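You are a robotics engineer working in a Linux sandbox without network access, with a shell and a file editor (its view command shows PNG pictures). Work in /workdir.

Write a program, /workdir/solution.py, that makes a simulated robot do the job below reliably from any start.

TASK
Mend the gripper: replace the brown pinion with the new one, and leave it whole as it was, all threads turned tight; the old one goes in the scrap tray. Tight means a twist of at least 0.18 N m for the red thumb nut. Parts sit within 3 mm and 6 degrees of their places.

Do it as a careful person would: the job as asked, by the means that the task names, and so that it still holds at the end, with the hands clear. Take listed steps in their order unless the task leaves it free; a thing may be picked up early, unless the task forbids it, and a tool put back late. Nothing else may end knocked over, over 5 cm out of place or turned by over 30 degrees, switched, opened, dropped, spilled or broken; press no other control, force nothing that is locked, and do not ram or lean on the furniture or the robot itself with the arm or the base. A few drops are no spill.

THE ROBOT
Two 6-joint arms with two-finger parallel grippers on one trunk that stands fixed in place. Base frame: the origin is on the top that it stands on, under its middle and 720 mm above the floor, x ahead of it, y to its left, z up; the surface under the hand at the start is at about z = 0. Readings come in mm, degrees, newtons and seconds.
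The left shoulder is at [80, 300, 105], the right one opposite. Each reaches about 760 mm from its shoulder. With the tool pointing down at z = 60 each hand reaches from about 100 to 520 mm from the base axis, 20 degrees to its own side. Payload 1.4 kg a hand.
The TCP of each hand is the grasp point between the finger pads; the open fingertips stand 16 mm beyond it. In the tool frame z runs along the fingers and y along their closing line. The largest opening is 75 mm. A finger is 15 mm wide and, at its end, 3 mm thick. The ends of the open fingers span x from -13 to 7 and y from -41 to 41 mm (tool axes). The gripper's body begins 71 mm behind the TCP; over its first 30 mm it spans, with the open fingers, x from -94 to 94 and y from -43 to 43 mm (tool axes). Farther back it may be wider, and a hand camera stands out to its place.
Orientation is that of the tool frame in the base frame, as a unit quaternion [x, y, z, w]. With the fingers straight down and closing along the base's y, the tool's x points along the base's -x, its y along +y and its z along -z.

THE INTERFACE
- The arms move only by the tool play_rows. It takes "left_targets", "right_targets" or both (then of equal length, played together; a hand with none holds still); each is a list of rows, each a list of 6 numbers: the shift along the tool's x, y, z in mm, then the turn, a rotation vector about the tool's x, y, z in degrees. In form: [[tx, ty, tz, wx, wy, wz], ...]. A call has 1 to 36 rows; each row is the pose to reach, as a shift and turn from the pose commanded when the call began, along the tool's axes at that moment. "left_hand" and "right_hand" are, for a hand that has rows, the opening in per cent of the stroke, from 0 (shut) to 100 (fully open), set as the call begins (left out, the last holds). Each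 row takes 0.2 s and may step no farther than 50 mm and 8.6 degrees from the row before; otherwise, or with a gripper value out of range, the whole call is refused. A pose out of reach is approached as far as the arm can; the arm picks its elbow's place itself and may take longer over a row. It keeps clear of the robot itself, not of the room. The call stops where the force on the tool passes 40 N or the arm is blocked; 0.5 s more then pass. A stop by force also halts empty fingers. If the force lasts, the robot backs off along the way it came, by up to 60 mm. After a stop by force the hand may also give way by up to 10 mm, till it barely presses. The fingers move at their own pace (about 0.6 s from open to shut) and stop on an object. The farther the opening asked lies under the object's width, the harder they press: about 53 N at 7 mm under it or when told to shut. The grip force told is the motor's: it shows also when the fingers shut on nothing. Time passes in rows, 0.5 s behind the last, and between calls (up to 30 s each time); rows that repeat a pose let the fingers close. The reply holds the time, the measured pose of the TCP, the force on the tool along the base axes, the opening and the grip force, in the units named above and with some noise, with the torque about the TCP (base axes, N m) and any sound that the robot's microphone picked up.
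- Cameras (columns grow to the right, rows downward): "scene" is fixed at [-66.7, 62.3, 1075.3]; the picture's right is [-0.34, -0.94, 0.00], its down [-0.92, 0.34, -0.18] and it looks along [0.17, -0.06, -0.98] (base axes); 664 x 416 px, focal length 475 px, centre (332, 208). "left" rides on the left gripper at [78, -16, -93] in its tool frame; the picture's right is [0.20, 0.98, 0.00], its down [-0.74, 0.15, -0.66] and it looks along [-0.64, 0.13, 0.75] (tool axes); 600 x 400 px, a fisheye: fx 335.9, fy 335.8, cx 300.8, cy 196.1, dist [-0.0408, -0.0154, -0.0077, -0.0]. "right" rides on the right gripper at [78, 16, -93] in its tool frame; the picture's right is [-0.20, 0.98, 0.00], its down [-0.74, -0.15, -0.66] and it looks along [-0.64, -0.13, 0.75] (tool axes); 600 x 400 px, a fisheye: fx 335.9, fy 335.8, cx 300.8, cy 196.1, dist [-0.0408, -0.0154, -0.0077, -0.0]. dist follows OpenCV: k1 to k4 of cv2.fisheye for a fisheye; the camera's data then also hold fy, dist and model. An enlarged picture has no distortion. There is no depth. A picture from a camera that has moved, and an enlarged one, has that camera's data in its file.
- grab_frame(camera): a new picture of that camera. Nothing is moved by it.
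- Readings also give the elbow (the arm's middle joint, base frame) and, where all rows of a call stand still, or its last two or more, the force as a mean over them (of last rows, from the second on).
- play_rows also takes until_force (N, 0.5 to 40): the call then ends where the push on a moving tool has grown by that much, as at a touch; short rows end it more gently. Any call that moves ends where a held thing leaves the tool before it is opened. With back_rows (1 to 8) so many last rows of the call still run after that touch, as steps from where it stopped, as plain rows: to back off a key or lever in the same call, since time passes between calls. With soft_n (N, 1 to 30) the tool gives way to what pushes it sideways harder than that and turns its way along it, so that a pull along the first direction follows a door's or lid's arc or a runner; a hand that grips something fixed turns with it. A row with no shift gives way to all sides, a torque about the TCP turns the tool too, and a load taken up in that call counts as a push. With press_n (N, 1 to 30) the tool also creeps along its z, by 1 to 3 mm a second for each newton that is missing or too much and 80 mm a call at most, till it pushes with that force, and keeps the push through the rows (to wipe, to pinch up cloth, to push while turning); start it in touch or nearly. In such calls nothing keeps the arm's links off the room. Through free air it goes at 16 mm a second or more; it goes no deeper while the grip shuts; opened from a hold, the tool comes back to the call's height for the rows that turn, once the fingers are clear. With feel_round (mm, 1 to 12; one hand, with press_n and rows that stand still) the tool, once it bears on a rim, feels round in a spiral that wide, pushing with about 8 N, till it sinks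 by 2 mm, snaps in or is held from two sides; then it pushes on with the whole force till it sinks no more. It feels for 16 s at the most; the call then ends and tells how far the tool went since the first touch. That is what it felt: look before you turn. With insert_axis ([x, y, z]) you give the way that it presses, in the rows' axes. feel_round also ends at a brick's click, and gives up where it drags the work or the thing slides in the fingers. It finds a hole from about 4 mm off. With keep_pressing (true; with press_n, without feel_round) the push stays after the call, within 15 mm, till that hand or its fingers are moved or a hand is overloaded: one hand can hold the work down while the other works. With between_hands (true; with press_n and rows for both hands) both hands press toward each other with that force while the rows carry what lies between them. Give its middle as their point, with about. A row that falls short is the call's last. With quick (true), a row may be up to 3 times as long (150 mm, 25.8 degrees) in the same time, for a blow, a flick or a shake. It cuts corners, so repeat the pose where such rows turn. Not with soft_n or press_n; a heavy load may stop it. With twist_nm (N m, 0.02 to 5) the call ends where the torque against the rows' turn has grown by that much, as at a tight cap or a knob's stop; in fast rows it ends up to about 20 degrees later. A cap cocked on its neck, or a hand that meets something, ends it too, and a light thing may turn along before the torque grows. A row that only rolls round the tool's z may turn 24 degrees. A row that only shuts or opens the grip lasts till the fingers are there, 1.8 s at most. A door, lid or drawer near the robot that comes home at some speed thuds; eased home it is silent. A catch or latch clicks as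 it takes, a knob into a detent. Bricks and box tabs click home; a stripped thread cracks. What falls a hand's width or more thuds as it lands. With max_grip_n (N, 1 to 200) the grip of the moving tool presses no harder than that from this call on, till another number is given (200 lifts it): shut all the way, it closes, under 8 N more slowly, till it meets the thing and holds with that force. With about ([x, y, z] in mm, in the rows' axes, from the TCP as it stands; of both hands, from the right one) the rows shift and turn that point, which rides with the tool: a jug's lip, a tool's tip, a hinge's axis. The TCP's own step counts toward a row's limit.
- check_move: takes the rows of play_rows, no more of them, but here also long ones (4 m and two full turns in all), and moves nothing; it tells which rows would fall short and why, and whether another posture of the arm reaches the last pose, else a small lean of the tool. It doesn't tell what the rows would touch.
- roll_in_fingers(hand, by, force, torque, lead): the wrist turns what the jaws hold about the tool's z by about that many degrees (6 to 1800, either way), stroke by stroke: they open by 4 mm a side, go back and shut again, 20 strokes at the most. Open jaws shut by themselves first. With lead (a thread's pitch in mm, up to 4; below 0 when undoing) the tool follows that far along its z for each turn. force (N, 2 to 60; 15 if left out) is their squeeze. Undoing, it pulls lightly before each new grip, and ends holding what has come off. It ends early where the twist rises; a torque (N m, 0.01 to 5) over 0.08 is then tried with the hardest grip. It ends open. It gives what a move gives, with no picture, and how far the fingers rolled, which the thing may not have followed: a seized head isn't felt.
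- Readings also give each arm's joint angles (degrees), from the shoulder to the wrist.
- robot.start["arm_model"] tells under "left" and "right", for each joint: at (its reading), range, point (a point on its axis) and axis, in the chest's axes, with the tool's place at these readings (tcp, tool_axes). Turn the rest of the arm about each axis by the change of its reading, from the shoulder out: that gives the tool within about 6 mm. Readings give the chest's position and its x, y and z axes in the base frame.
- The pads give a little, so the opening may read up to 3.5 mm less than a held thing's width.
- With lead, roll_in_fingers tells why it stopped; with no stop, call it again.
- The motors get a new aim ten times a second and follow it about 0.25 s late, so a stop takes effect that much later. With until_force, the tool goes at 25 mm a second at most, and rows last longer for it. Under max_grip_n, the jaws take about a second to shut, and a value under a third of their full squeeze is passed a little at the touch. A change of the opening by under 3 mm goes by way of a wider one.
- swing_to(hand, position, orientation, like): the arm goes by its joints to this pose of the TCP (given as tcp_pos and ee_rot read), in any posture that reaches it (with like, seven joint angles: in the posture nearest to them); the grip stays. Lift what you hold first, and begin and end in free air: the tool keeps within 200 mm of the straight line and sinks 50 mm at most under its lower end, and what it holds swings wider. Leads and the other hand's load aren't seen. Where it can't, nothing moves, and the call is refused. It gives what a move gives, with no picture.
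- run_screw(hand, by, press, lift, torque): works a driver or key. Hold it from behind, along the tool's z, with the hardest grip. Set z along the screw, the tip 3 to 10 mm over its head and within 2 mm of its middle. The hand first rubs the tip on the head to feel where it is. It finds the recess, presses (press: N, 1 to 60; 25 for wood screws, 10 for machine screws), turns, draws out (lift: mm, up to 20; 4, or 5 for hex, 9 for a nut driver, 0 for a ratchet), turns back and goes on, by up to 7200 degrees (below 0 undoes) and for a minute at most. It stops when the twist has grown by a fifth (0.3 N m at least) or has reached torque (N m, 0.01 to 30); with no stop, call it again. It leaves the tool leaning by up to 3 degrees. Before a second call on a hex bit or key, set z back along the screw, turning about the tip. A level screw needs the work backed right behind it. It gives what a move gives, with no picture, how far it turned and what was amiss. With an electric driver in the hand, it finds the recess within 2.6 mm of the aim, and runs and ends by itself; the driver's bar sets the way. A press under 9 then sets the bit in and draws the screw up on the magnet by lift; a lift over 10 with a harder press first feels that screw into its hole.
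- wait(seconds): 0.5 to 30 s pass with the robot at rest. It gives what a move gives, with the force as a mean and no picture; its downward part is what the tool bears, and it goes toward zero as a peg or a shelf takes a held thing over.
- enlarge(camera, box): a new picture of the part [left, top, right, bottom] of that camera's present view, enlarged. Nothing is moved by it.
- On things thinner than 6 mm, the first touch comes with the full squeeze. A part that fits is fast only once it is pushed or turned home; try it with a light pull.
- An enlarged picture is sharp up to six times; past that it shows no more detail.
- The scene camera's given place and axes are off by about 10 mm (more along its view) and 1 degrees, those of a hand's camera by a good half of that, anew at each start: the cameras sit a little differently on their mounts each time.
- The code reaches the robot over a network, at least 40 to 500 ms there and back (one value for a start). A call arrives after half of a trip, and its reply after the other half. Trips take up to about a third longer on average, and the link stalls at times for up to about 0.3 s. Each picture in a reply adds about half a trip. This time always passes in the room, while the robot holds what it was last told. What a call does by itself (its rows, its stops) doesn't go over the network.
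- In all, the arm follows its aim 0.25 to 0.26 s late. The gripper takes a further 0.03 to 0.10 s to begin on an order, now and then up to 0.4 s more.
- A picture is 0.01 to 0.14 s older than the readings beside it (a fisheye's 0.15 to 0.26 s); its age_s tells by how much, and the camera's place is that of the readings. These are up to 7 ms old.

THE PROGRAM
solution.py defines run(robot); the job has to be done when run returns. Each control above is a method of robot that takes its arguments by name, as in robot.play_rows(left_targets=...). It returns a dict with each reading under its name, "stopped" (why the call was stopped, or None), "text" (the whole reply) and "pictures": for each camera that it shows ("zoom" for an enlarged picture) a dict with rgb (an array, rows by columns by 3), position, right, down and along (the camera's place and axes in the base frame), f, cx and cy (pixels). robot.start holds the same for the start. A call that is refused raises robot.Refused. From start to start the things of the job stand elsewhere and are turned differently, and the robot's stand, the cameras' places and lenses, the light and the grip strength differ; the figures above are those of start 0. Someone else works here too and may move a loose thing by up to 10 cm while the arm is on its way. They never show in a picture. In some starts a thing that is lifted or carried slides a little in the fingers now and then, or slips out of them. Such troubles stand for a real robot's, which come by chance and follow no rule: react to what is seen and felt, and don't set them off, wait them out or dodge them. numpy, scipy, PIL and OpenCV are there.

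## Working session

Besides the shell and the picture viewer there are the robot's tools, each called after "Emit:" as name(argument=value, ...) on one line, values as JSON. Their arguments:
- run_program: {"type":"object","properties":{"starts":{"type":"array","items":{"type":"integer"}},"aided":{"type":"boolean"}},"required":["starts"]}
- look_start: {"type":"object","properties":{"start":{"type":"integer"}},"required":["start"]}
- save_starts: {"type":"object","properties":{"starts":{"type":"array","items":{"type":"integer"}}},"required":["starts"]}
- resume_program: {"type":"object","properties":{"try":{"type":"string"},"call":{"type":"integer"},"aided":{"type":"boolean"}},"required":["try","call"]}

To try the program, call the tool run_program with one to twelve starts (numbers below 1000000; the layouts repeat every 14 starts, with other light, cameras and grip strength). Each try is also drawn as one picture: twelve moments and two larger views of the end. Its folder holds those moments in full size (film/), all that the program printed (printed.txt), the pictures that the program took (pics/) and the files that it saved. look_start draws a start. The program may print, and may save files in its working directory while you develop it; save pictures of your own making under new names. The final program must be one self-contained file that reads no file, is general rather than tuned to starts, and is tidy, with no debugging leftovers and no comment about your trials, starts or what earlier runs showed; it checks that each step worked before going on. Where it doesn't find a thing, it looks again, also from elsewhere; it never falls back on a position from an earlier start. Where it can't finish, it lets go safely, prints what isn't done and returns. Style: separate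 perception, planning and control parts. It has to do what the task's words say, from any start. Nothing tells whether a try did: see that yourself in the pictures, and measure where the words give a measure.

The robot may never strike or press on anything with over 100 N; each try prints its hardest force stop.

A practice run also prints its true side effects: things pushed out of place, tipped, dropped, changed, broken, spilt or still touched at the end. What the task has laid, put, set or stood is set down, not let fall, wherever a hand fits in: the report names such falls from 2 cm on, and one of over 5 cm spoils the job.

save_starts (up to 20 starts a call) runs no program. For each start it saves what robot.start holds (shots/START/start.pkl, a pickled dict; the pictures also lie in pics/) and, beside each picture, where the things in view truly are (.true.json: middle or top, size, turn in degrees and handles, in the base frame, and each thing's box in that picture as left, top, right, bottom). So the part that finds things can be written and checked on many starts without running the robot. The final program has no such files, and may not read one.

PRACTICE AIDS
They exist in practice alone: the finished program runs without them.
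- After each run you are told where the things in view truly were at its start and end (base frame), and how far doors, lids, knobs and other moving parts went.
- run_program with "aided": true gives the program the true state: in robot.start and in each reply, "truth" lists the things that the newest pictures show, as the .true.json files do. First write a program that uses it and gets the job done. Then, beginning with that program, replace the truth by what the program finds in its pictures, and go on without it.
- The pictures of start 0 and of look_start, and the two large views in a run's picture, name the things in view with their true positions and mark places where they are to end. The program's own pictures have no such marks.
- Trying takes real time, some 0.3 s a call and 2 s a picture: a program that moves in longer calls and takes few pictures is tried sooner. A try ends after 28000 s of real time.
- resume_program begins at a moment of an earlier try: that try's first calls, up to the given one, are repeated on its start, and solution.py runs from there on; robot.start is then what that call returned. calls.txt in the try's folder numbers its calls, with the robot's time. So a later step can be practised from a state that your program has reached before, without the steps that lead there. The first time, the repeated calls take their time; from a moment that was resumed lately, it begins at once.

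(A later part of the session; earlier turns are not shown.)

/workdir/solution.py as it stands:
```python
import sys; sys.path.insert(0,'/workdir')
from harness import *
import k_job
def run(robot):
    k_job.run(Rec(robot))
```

```bash
cd /workdir && awk '/^== #628/,/^== #804/' runs/036_start112/log.txt | grep -v "check_move\|  hold\|track s0.[678]" | cut -c1-170 | sed 's/body.*nut \(.*\); nut/N \1; /' | head -120; echo; grep -B8 -A16 DRAGGED runs/036_start128/log.txt | cut -c1-210
```

```text
== #628 t982 real1691 cpu67 mem216 put in the thumb nut | body 213,-191,31 y7; pini 213,-191,33 y-84; jaw 199,-181,52 y7; jaw 226,-200,52 y-173; cove 213,-190,53 y7; nut 
   pick thumb nut tilt 0 lean 0 slant 0 width 24 [ 0.  0. 36.]
  #633 close thumb nut s0.86 n184 [-0.45  1.02 -0.54  0.31 -0.15 -0.02]
   merit 0.86 colour 0.92
   surprise 1
   close_on [-0.27  0.35 -0.7  -0.04  0.25 -0.12]
  #638 held thumb nut s0.79 n227 [-2.13  0.45  1.64  0.02  0.31  0.14]
  #644 close gripper s0.77 n630 [ 0.14  0.19  0.19  0.03 -0.2   0.32]
   merit 0.77 colour 0.81
   surprise 3
  #645 held thumb nut s0.79 n231 [-0.06 -0.03  0.16  0.04 -0.02  0.01]
  #649 held thumb nut s0.89 n121 [ 0.12  0.05 -0.15 -0.06 -0.14 -0.02]
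   sink [ 0.68  0.73 -0.35  0.14 -0.13 -0.02] [1.1 1.3 2.3] body 213,-191,31 y7; pini 213,-191,33 y-84; jaw 199,-181,52 y7; jaw 226,-200,52 y-173; cove 213,-190,53 y7; nu
   sink [ 0.63  0.77 -1.59  0.14 -0.14  0.02] [1.4 0.8 4.4] body 213,-191,31 y7; pini 213,-191,33 y-84; jaw 199,-181,52 y7; jaw 226,-200,52 y-173; cove 213,-190,53 y7; nu
   sink [ 0.62  0.69 -2.78  0.07 -0.09  0.01] [1.5 0.8 6.3] body 213,-191,31 y7; pini 213,-191,33 y-84; jaw 199,-181,52 y7; jaw 226,-200,52 y-173; cove 213,-190,53 y7; nu
   sink [ 0.63  0.78 -4.08  0.03 -0.03  0.01] [2. 1. 7.] body 213,-191,31 y7; pini 213,-191,33 y-84; jaw 199,-181,52 y7; jaw 226,-200,52 y-173; cove 213,-190,53 y7; nut 1
  #657 held thumb nut s0.88 n123 [-0.02 -0.04  0.05 -0.04 -0.01 -0.09]
   depth error -0.91
   settled [ 0.84 -0.74 -0.24  0.09 -0.   -0.49]
   sink [ 0.25 -1.37 -3.9  -0.36  0.22 -0.28] [0.3 3.6 5.7] body 213,-191,31 y7; pini 213,-191,33 y-84; jaw 199,-181,52 y7; jaw 226,-200,52 y-173; cove 213,-190,53 y7; nu
   sunk 0.10 felt 0.08
  #666 held thumb nut s0.93 n120 [-0.39 -0.32  0.9   0.   -0.01  0.08]
   depth error -1.30
   settled [ 0.15  0.09  0.12  0.1  -0.25 -0.06]
   sink [-0.24 -0.52 -3.9  -0.31  0.13 -0.04] [2.2 2.5 5.7] body 213,-191,31 y7; pini 213,-191,33 y-84; jaw 199,-181,52 y7; jaw 226,-200,52 y-173; cove 213,-190,53 y7; nu
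   sunk 0.10 felt 0.09
  #673 held thumb nut s0.92 n121 [-0.54 -0.41  1.24  0.03 -0.05 -0.06]
   depth error -1.09
   settled [ 0.04 -0.42 -0.13 -0.07 -0.17  0.03]
   sink [-0.95 -0.93 -2.17 -0.06  0.    0.12] [2.  1.8 6.1] body 213,-190,31 y8; pini 212,-191,33 y-83; jaw 199,-181,52 y8; jaw 226,-200,52 y-172; cove 212,-191,53 y8; nu
   sunk 1.83 felt 1.83
   sink [-1.54 -0.9  -2.23 -0.16  0.12  0.19] [4.  2.5 4.4] body 212,-190,31 y8; pini 212,-190,33 y-83; jaw 199,-181,52 y8; jaw 226,-200,52 y-172; cove 212,-191,53 y8; nu
   sweep -75.40407899656245 172.59592100343755 bearing 48
   stroke -128 rise 5.64 [ 0.77 -0.51 -0.12 -0.16 -0.04  0.  ] w 24.8 tw 0.05 t 1054.0 N 155,-199,75 y-166 t1;  258,-107,16 y-17
   stroke -180 rise 5.14 [ 0.62  0.86  0.61  0.28 -0.1   0.  ] w 24.4 tw 0.01 t 1067.4 N 155,-198,74 y15;  258,-107,16 y-17
   stroke -225 rise 4.52 [ 0.5   1.15  0.49  0.6  -0.16  0.  ] w 24.4 tw -0.00 t 1080.3 N 155,-198,74 y149;  258,-107,16 y-17
   stroke -225 rise 3.89 [ 0.59  1.31 -0.17  1.   -0.18  0.  ] w 24.4 tw 0.05 t 1092.5 N 155,-198,73 y-76;  258,-107,16 y-17
   stroke -225 rise 3.27 [0.51 0.74 0.56 0.42 0.04 0.  ] w 24.2 tw 0.04 t 1107.8 N 154,-198,72 y58;  258,-107,16 y-17
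   stroke -225 rise 2.64 [-0.02  1.2   1.2   0.24  0.1   0.  ] w 24.2 tw 0.06 t 1121.0 N 154,-198,72 y-168;  258,-107,16 y-17
   stroke -225 rise 2.02 [ 0.16  1.22  0.33  0.22  0.15 -0.  ] w 24.2 tw 0.01 t 1133.1 N 154,-198,71 y-34;  258,-107,16 y-17
   stroke -225 rise 1.39 [ 0.7   0.84  1.71  0.37 -0.13  0.  ] w 23.9 tw 0.04 t 1148.5 N 154,-198,70 y100;  258,-107,16 y-17
   stroke -225 rise 0.77 [ 0.63  0.69  1.15  0.58 -0.13  0.  ] w 23.9 tw 0.03 t 1160.6 N 154,-198,70 y-125;  258,-107,16 y-17
   press -4 twist 0.01 j6 lead -0.72 [-5.1 -3.9 23.3] [-0.03, 0.32, 0.04] [-0.08 -0.57  1.89  0.45 -0.13] N 154,-198,70 y-127;  258,-107,16 y-17
   press -7 twist 0.05 j6 lead -0.09 [-8.2 -0.8 22.9] [-0.41, 0.32, 0.08] [ 0.55 -1.09  1.86  0.26 -0.12] N 154,-198,70 y-130;  258,-107,16 y-17
   press -19 twist 0.08 j6 lead -0.69 [-9.7 -0.7 22.1] [-0.12, -0.11, 0.11] [ 0.3  -1.5   2.02  0.23 -0.18] N 154,-198,70 y-143;  258,-107,16 y-
   press -31 twist 0.04 j6 lead -0.96 [-8.  -1.5 22. ] [-0.06, 0.05, 0.07] [ 0.03 -1.58  2.13  0.33 -0.1 ] N 154,-198,70 y-155;  258,-107,16 y-1
   press -43 twist 0.06 j6 lead -1.12 [-8.2 -2.1 23.3] [-0.06, 0.23, 0.09] [-0.42 -1.72  2.37  0.34  0.15] N 154,-198,70 y-167;  258,-107,16 y-1
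   press -55 twist 0.02 j6 lead -1.13 [-8.6 -1.9 21.9] [-0.08, 0.1, 0.05] [-0.88 -1.75  2.52  0.26  0.17] N 154,-198,70 y-179;  258,-107,16 y-17
   press -67 twist 0.05 j6 lead -1.05 [-9.2 -1.3 22.6] [-0.05, -0.01, 0.08] [-1.16 -1.72  2.59  0.27  0.28] N 154,-198,70 y169;  258,-107,16 y-1
   press -79 twist -0.04 j6 lead -0.88 [-7.8 -1.3 21.7] [0.02, 0.43, -0.01] [-1.53 -1.69  2.53  0.03  0.42] N 154,-198,70 y157;  258,-107,16 y-1
   press -91 twist 0.02 j6 lead -0.64 [-8.5 -2.4 21.2] [0.29, 0.11, 0.05] [-1.78 -1.76  2.42 -0.03  0.51] N 154,-198,70 y145;  258,-107,16 y-17
   press -103 twist 0.03 j6 lead -0.57 [-8.8 -0.1 22.3] [-0.09, 0.18, 0.06] [-2.09 -1.52  2.44 -0.14  0.61] N 154,-198,69 y133;  258,-107,16 y-1
   press -115 twist 0.02 j6 lead -0.22 [-6.2  1.8 24.4] [0.01, 0.31, 0.05] [-2.22 -1.14  1.72 -0.77  0.71] N 154,-198,69 y121;  258,-107,16 y-17
   press -127 twist 0.04 j6 lead 0.05 [-7.4  2.1 24.7] [-0.15, 0.03, 0.07] [-2.42 -0.83  1.7  -0.93  0.75] N 154,-198,69 y109;  258,-107,16 y-17
   press -139 twist 0.01 j6 lead 0.39 [-6.4  1.5 24.5] [-0.09, 0.18, 0.04] [-2.45 -0.49  2.55 -1.07  0.86] N 154,-198,69 y97;  258,-107,16 y-17
   press -151 twist 0.03 j6 lead 0.84 [-6.7  1.7 24.1] [-0.08, 0.32, 0.06] [-2.46 -0.24  2.36 -1.19  0.94] N 154,-198,69 y85;  258,-107,16 y-17
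   press -163 twist 0.06 j6 lead 0.92 [-7.7  1.9 24.5] [-0.19, 0.34, 0.09] [-2.75 -0.08  2.51 -1.29  1.2 ] N 154,-198,69 y72;  258,-107,16 y-17
   press -170 twist 0.06 j6 lead 1.35 [-6.8  2.  23.4] [-0.1, 0.0, 0.09] [-2.86  0.2   2.95 -0.85  1.27] N 154,-198,69 y66;  258,-107,16 y-17
   press -4 twist -0.03 j6 lead 0.14 [-9.2 -1.  23. ] [-0.43, 0.11, 0.0] [ 0.01 -0.79  1.7   0.32 -0.33] N 154,-198,69 y63;  258,-107,16 y-17
   press -7 twist 0.04 j6 lead -0.34 [-9.1 -0.6 21.9] [-0.11, 0.15, 0.07] [ 0.06 -0.91  1.71  0.34 -0.32] N 155,-198,69 y59;  258,-107,16 y-17
   press -19 twist 0.04 j6 lead -1.04 [-8.4 -3.  22.9] [0.2, 0.21, 0.07] [-0.28 -1.36  1.87  0.44 -0.04] N 155,-198,69 y47;  258,-107,16 y-17
   press -31 twist -0.00 j6 lead -0.87 [-5.9 -0.8 23.1] [-0.19, 0.38, 0.03] [-0.63 -1.64  2.    0.35  0.1 ] N 155,-198,69 y36;  258,-107,16 y-17
   press -43 twist -0.05 j6 lead -0.92 [-6.7 -0.5 22.9] [-0.21, 0.62, -0.02] [-1.15 -1.73  2.33  0.11  0.2 ] N 154,-198,69 y24;  258,-107,16 y-1
   press -55 twist -0.02 j6 lead -0.77 [-9.2 -1.  23.4] [-0.11, 0.1, 0.01] [-1.85 -1.87  2.45  0.15  0.17] N 155,-198,69 y12;  258,-107,16 y-17
   press -67 twist -0.05 j6 lead -0.68 [-6.9 -2.3 22.9] [0.03, 0.53, -0.02] [-2.54 -2.12  2.32 -0.19  0.36] N 155,-198,69 y0;  258,-107,16 y-17
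   press -79 twist 0.02 j6 lead -0.59 [-6.5 -2.1 23. ] [-0.14, 0.5, 0.05] [-3.05 -2.07  2.52 -0.33  0.5 ] N 155,-198,69 y-12;  258,-107,16 y-17
   press -91 twist 0.03 j6 lead -0.54 [-9.9 -2.1 21.3] [0.06, -0.21, 0.06] [-3.58 -1.68  2.72 -0.22  0.5 ] N 155,-198,69 y-24;  258,-107,16 y-17
   press -103 twist 0.01 j6 lead -0.04 [-9.4 -0.8 23.7] [-0.12, 0.14, 0.04] [-3.89 -1.43  2.74 -0.39  0.56] N 155,-198,69 y-36;  258,-107,16 y-1
   press -115 twist 0.05 j6 lead 0.60 [-5.9  1.2 26.3] [0.05, 0.49, 0.08] [-4.19 -1.17  1.66 -1.28  0.67] N 155,-198,69 y-47;  258,-107,16 y-17
   press -127 twist 0.22 j6 lead 1.55 [-6.3  1.4 25.4] [0.1, 0.22, 0.25] [-4.42 -0.78  2.04 -1.43  0.8 ] N 155,-198,69 y-58;  258,-107,16 y-17
   press -130 twist 0.22 j6 lead 1.57 [-8.2  0.6 25.2] [0.18, 0.03, 0.25] [-4.31 -0.49  2.6  -1.17  0.91] N 155,-198,69 y-61;  258,-107,16 y-17
   press -134 twist 0.31 j6 lead 2.11 [-7.6  1.  25. ] [0.08, 0.12, 0.34] [-4.45 -0.34  2.86 -1.27  0.95] N 155,-198,69 y-64;  258,-107,16 y-17
   press -138 twist 0.32 j6 lead 2.34 [-6.   1.8 25.3] [0.25, 0.14, 0.35] [-4.5  -0.22  2.48 -1.63  0.87] N 155,-198,69 y-67;  258,-107,16 y-17
   press -141 twist 0.26 j6 lead 2.41 [-6.5  1.5 24.9] [0.19, 0.12, 0.29] [-4.77 -0.09  2.77 -1.83  0.77] N 155,-198,69 y-69;  258,-107,16 y-17
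   press -144 twist 0.26 j6 lead 2.29 [-6.8  1.6 25. ] [-0.21, 0.11, 0.29] [-5.66 -0.14  2.92 -1.83  1.01] N 155,-198,69 y-69;  258,-107,16 y-17
   press -148 twist 0.07 j6 lead 1.71 [-5.2  0.9 24.4] [0.02, 0.34, 0.1] [-6.13  0.27  2.75 -2.24  1.03] N 155,-198,69 y-69;  258,-107,16 y-17
   press -152 twist 0.23 j6 lead 2.49 [-7.   1.7 24.2] [0.02, 0.1, 0.26] [-6.5   0.41  3.19 -2.18  1.13] N 155,-198,69 y-69;  258,-107,16 y-17
   press -155 twist 0.31 j6 lead 3.41 [-6.5  0.9 23.6] [0.28, 0.15, 0.34] [-6.81  0.44  3.46 -2.36  1.5 ] N 155,-198,69 y-70;  258,-107,16 y-17
   press -158 twist 0.54 j6 lead 3.81 [-6.4 -0.6 22.3] [0.16, 0.08, 0.57] [-6.7   0.64  3.82 -2.53  1.31] N 155,-198,69 y-73;  258,-107,16 y-17
   press -162 twist 0.43 j6 lead 4.00 [-6.3  0.9 23.9] [0.2, 0.05, 0.46] [-6.8   0.92  3.78 -2.57  1.4 ] N 155,-198,69 y-76;  258,-107,16 y-17
  #803 close gripper s0.70 n766 [-0.17  1.1  -1.35  0.16 -0.16  0.98]
   merit 0.70 colour 0.66
   surprise 10
  #804 fitted thumb nut s0.90 n112 [-0.1   0.01  1.01 -0.15 -0.07  6.58]
== #804 t1256 real2331 cpu90 mem216 put in the thumb nut | body 212,-191,31 y7; pini 212,-191,33 y-84; jaw 199,-181,52 y7; jaw 225,-201,52 y-173; cove 212,-191,53 y7; nut

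   press -142 twist 0.15 j6 lead 0.42 [-0.5 -9.5 24.3] [-0.51, -0.05, 0.19] [ 1.76 -6.54  4.2   0.16 -2.3 ] body 76,-517,31 y-87; nut 73,-459,69 y-166; nut 79,-575,69 y-152
  #823 track s0.65 n707 [-0.08 -0.5  -0.12 -1.03 -0.6  -0.67]
   press -146 twist 0.20 j6 lead 0.24 [  0.  -11.5  24.8] [-0.07, -0.08, 0.24] [ 1.93 -6.52  4.17  0.39 -2.02] body 76,-517,31 y-87; nut 73,-459,69 y-166; nut 79,-575,69 y-155
   press -150 twist 0.26 j6 lead 0.81 [ 1.3 -9.6 23.1] [-0.51, -0.08, 0.3] [ 1.91 -6.54  4.37  0.41 -2.12] body 76,-517,31 y-87; nut 73,-459,69 y-166; nut 79,-575,69 y-158
  #826 track s0.67 n688 [ 0.65 -0.46  0.38 -0.29 -0.22  0.02]
   press -153 twist 0.24 j6 lead 0.71 [-0.6 -7.5 22.9] [-0.7, -0.2, 0.28] [ 2.2  -6.69  4.39  0.52 -2.26] body 77,-517,31 y-88; nut 75,-459,69 y-167; nut 79,-575,69 y-162
   press -156 twist 0.30 j6 lead 0.94 [ 0.  -9.1 23.6] [-0.62, -0.19, 0.34] [ 2.68 -7.86  4.47  0.6  -2.42] body 78,-516,31 y-90; nut 78,-458,69 y-169; nut 78,-574,69 y-165
  #829 track s0.67 n717 [-1.16  2.69 -0.17 -0.04 -0.06 -3.22]
   DRAGGED -4.4
  #832 track s0.68 n683 [-1.86 -1.81  0.07  0.07  0.22  0.49]
   hold [ 1.3  -1.84 -1.41  0.09  0.07 -0.  ]
   press -4 twist 0.27 j6 lead 3.00 [-0.4 -4.9 21.9] [-0.14, -0.22, 0.31] [ 0.52 -4.29  2.76 -1.41 -0.07] body 78,-516,31 y-90; nut 79,-458,69 y-169; nut 78,-574,69 y-165
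   press -7 twist 0.43 j6 lead 3.76 [-0.8 -7.7 24.6] [0.01, -0.2, 0.47] [ 0.77 -4.25  2.73 -1.33 -0.15] body 78,-516,31 y-90; nut 79,-458,69 y-169; nut 78,-574,69 y-168
  #840 track s0.64 n932 [-4.8   0.02 -1.75  0.12  1.23 -0.65]
   press -10 twist 0.46 j6 lead 3.99 [-0.6 -7.4 23.1] [0.0, -0.25, 0.5] [ 0.65 -4.44  2.73 -1.31 -0.37] body 78,-516,31 y-90; nut 79,-458,69 y-169; nut 78,-574,69 y-170
   press -14 twist 0.50 j6 lead 3.92 [ 0.1 -8.7 24.3] [-0.03, -0.2, 0.54] [ 0.74 -4.46  2.76 -1.29 -0.51] body 78,-516,31 y-90; nut 79,-458,69 y-169; nut 78,-574,69 y-174
  #843 track s0.77 n925 [-2.64 -0.15  0.07 -0.13  0.39 -0.04]
   #847 check_move None ['every row is in reach']
  #849 close gripper s0.72 n775 [-0.4  -0.09 -0.02 -0.03  0.57  0.54]
   merit 0.72 colour 0.84
   surprise 2
  #850 track s0.77 n819 [-1.16  0.24  0.13  0.26 -0.12 -0.04]
  #850 fitted thumb nut s0.76 n107 [ 0.1   0.17  1.83 -0.35  0.04  6.14]
   #851 check_move None ['every row is in reach']
```

```bash
cd /workdir && python build.py && cp solution.py /tmp/sol.py && python /tmp/unused.py; sed -n 1,128p solution.py; cat src/d_kinematics.py; grep -n "note(\|trace(\|truth\|harness\|DEV\|open(\|pickle\|start [0-9]\|trial" solution.py
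```

```text
2878 lines; 0 over 120
def __add__
undefined set()
"""Mend the rack-and-pinion gripper: swap its brown pinion for the new one.

Lengths are in mm and angles in degrees; poses are 4x4 matrices.
"""
import copy
import functools
import re

import cv2
import numpy as np
from scipy.spatial import ConvexHull
from scipy.spatial.transform import Rotation


# =============================================================================
# Geometry
# =============================================================================

def pose(position=(0, 0, 0), turn=(0, 0, 0)):
    """Pose from a position and a rotation vector."""
    matrix = np.eye(4)
    matrix[:3, :3] = Rotation.from_rotvec(np.array(turn, float), degrees=True).as_matrix()
    matrix[:3, 3] = position
    return matrix


def flat(x=0.0, y=0.0, z=0.0, yaw=0.0):
    """Level pose."""
    return pose((x, y, z), (0, 0, yaw))


def swivel(centre, angle):
    """A turn round the upright line through a point."""
    return pose(centre) @ flat(yaw=angle) @ pose(-centre)


def inverse(matrix):
    result = np.eye(4)
    result[:3, :3] = matrix[:3, :3].T
    result[:3, 3] = -matrix[:3, :3].T @ matrix[:3, 3]
    return result


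def apply(matrix, points):
    return np.asarray(points, float) @ matrix[:3, :3].T + matrix[:3, 3]


def six(matrix):
    """Position and rotation vector of a pose, as six numbers."""
    return np.r_[matrix[:3, 3], Rotation.from_matrix(matrix[:3, :3]).as_rotvec(degrees=True)]


def unsix(numbers):
    return pose(numbers[:3], numbers[3:])


def yaw_of(matrix):
    return float(np.degrees(np.arctan2(matrix[1, 0], matrix[0, 0])))


def levelled(matrix):
    """The same place and turn, standing on the bench."""
    return flat(matrix[0, 3], matrix[1, 3], 0, yaw_of(matrix))


def distance(first, second):
    return float(np.linalg.norm(first[:2, 3] - second[:2, 3]))


def tilt_of(matrix):
    return float(np.degrees(np.arccos(np.clip(matrix[2, 2], -1, 1))))


def angle_between(first, second):
    return float(np.linalg.norm(six(inverse(first) @ second)[3:]))


def wrap(angle, period=360.0):
    return (angle + period / 2) % period - period / 2


def unit(vectors):
    return vectors / np.maximum(np.linalg.norm(vectors, axis=-1, keepdims=True), 1e-9)


def facing(position, direction):
    """A pose whose z points in a direction."""
    x = unit(np.cross(direction, np.eye(3)[np.argmin(np.abs(direction))]))
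    matrix = pose(position)
    matrix[:3, :3] = np.c_[x, np.cross(unit(direction), x), unit(direction)]
    return matrix


DOWN = np.diag([-1.0, 1.0, -1.0, 1.0])


def hand_at(x, y, z, yaw, lean=0.0):
    """The tool pointing down. Its camera looks toward yaw, and lean swings the fingers that way."""
    return flat(x, y, z, yaw) @ pose(turn=(0, -lean, 0)) @ DOWN


def heading_of(tool):
    return yaw_of(tool @ DOWN)


def rectangle(x0, x1, y0, y1):
    return np.array([[x0, y0], [x1, y0], [x1, y1], [x0, y1]], float)


def circle(radius, x=0.0, y=0.0, count=24):
    angles = np.arange(count) * 2 * np.pi / count
    return np.c_[x + radius * np.cos(angles), y + radius * np.sin(angles)]


def rounded(half_x, half_y, radius):
    points = []
    for quarter, (sx, sy) in enumerate(((1, 1), (-1, 1), (-1, -1), (1, -1))):
        angles = np.radians(quarter * 90 + np.linspace(0, 90, 6))
        points.append(np.c_[sx * (half_x - radius) + radius * np.cos(angles),
                            sy * (half_y - radius) + radius * np.sin(angles)])
    return np.vstack(points)


def at_height(outline, z):
    return np.c_[outline, np.full(len(outline), float(z))]


class Shape:
from c_view import *  # DEV
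from harness import note  # DEV


# =============================================================================
# Perception: where the hand truly is
# =============================================================================

CAMERA_MOUNT = {"left": unsix([77.44, -16.01, -93.68, -34.356, -27.953, 74.608]),
                "right": unsix([77.5, 16.08, -93.1, -29.414, -36.272, 96.869])}
FISHEYE_SIZE = np.array([600, 400])


class Chain:
    """The kinematics of one arm, in terms of its six joint readings."""

    def __init__(self, start, side):
        model = start["arm_model"][side]
        chest = np.eye(4)
        chest[:3, :3], chest[:3, 3] = np.array(start["chest axes"]).T, start["chest position"]
        self.used = [i for i, axis in enumerate(model["axis"]) if any(axis)]
        self.rest = np.array(model["at"])[self.used]
        self.limits = np.array(model["range"])[self.used]
        self.points = apply(chest, np.array(model["point"])[self.used])
        self.axes = unit(np.array(model["axis"])[self.used] @ chest[:3, :3].T)
        self.tool = chest @ pose(model["tcp"], Rotation.from_matrix(np.array(model["tool_axes"]).T).as_rotvec(True))
        self.foot = self.points[0, :2]

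    def links(self, joints):
        """The tool's pose, and a point on each joint's axis with its direction."""
        turns = Rotation.from_rotvec(self.axes * (joints - self.rest)[:, None], degrees=True).as_matrix()
        turn, shift = np.eye(3), np.zeros(3)
        points, axes = np.zeros((6, 3)), np.zeros((6, 3))
        for i in range(6):
            points[i], axes[i] = turn @ self.points[i] + shift, turn @ self.axes[i]
            turn = turn @ turns[i]
            shift = points[i] - turn @ self.points[i]
        carrier = np.eye(4)
        carrier[:3, :3], carrier[:3, 3] = turn, shift
        return carrier @ self.tool, points, axes

    def forward(self, joints):
        return self.links(joints)[0]

    def jacobian(self, joints, point=(0, 0, 0)):
        """Shift of a point of the tool, and the tool's turn, per degree of each joint (base axes)."""
        tool, points, axes = self.links(joints)
        return np.vstack([np.radians(np.cross(axes, apply(tool, point) - points)).T, axes.T])

    def bearing(self, position):
        x, y = np.asarray(position)[:2] - self.foot
        return float(np.degrees(np.arctan2(y, x)))

    def radius(self, position):
        return float(np.linalg.norm(np.asarray(position)[:2] - self.foot))

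    def outward(self, position):
        return np.r_[unit(np.asarray(position)[:2] - self.foot), 0]

    def solve(self, target, joints=None, forward=None):
        """Joint readings that put the tool at the target, or None; limits are not checked."""
        forward = forward or self.forward
        if joints is None:
            bearing = self.bearing(apply(target, (-44, 0, -150)))
            roll = wrap(heading_of(target) - bearing)
            joints = np.array([bearing * np.sign(self.axes[0, 2]), 10, 105, 65, 90, roll * np.sign(self.axes[5, 2])])
        for _ in range(25):
            error = difference(target, forward(joints))
            if np.abs(error).max() < 0.005:
                return joints
            jacobian = self.jacobian(joints)
            step = np.linalg.solve(jacobian.T @ jacobian + 1e-4 * np.eye(6), jacobian.T @ error)
            joints = joints + step * min(1.0, 20 / np.abs(step).max())
        return None

    def within_limits(self, joints, margin=2.0):
        return joints is not None and bool(((joints > self.limits[:, 0] + margin)
                                            & (joints < self.limits[:, 1] - margin)).all())


def difference(target, present, point=(0, 0, 0)):
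    """Shift of a point, and turn, that lead from one pose to the other (base axes)."""
    turn = Rotation.from_matrix(target[:3, :3] @ present[:3, :3].T).as_rotvec(degrees=True)
    return np.r_[apply(target, point) - apply(present, point), turn]


class Calibration:
    """A Kalman filter for the arm's errors, the camera's mount and the thing that it looks at.

    Its frame is the base frame, made level with the bench and with z = 0 on it.
    """

    STAND, OFFSET, SAG, PLAY, MOUNT, THING = (slice(0, 3), slice(3, 9), slice(9, 11), 11, slice(12, 18), slice(18, 21))
    UNEXPLAINED = np.array([0.15, 0.15, 0.15, 0.07, 0.07, 0.07])
    ABSURD = 300.0      # squared standard deviations

    def __init__(self, chain, side):
        self.chain, self.side = chain, side
        self.state = np.zeros(21)
        self.state[self.PLAY] = 0.16
        self.covariance = np.diag(np.r_[3, 0.8, 0.8, 0.01, 1, 1.5, 2.5, 3, 2, 0.3, 0.3, 0.04,
                                        7, 7, 7, 0.7, 0.7, 0.7, 1, 1, 1] ** 2)
        self.drift = np.diag(np.r_[0.1, 0.02, 0.02, 0, [0.03] * 5, [0] * 12] ** 2)

    def tool(self, joints, play=0.0, state=None):
        """The tool's true pose; play (-1 to 1) is the way that the first joint last turned."""
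        state = self.state if state is None else state
        upper_arm = np.sin(np.radians(joints[1]))
        forearm = np.cos(np.radians(joints[1] + joints[2] - 100)) - 1
        angles = joints + state[self.OFFSET]
        angles[1:3] += state[self.SAG] * (upper_arm + 0.6 * forearm, forearm)
        angles[0] -= state[self.PLAY] * play
        height, roll, pitch = state[self.STAND]
        foot = np.r_[self.chain.foot, 0]
        return pose(foot + (0, 0, height), (roll, pitch, 0)) @ pose(-foot) @ self.chain.forward(angles)

    def mount(self, state=None):
        return unsix((self.state if state is None else state)[self.MOUNT]) @ CAMERA_MOUNT[self.side]

    def _learn(self, mismatch, information):
        """Shrink mismatch(state) as far as the information warrants; False if that would be absurd."""
        state = self.state
        for _ in range(2):
            value = mismatch(state)
            jacobian = np.stack([mismatch(state + row * 0.01) - value for row in np.eye(len(state))], 1) / 0.01
            weight = np.linalg.solve(np.eye(6) + information @ jacobian @ self.covariance @ jacobian.T, information)
            gain, surprise = self.covariance @ jacobian.T @ weight, value + jacobian @ (self.state - state)
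            state = self.state - gain @ surprise
        note('   surprise %.0f' % (surprise @ weight @ surprise))  # DEV
        if surprise @ weight @ surprise > self.ABSURD:
            return False
        self.state = state
        self.covariance = (np.eye(len(state)) - gain @ jacobian) @ self.covariance
        return True

    def _softened(self, information, share=1.0):
        return np.linalg.solve(np.eye(6) + information * (share * self.UNEXPLAINED) ** 2, information)

    def learn_fingers(self, fit):
        self._learn(lambda state: six(inverse(fit.placed) @ inverse(self.mount(state))),
                    self._softened(fit.information, 0.7))

    def learn_thing(self, joints, play, fit, share=1.0, again=False):
        """Take in the sight of a thing that stands level on the bench, and return its pose; None if it doesn't.

        With again, the thing is the one seen last and has not been touched since.
        """
        if not again:
            seen = self.tool(joints, play) @ self.mount() @ fit.placed
            self.state[self.THING] = seen[0, 3], seen[1, 3], yaw_of(seen)
            self.covariance[self.THING, :] = self.covariance[:, self.THING] = 0
            self.covariance[self.THING, self.THING] = np.eye(3) * 30 ** 2
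            self.covariance += self.drift

        def mismatch(state):
            x, y, yaw = state[self.THING]
            camera = self.tool(joints, play, state) @ self.mount(state)
            return six(inverse(fit.placed) @ inverse(camera) @ flat(x, y, 0, yaw))

        if not self._learn(mismatch, self._softened(fit.information, share)):
            return self.learn_thing(joints, play, fit, share) if again else None
        x, y, yaw = self.state[self.THING]
        return flat(x, y, 0, yaw)

    def height_doubt(self, joints):
        """The standard deviation of the tool's height over the bench."""
        slope = np.array([self.tool(joints, 0, self.state + row * 0.01)[2, 3] for row in np.eye(len(self.state))])
        slope = (slope - self.tool(joints)[2, 3]) / 0.01
        return float(np.sqrt(slope @ self.covariance @ slope))
```

```bash
cd /workdir && rm -rf /tmp/src_037; cp -r src /tmp/src_037; cp solution.py /tmp/solution_037.py; md5sum solution.py
```

```text
bcbb4739ef2d09b9b6d94d65111fc7c5  solution.py
```

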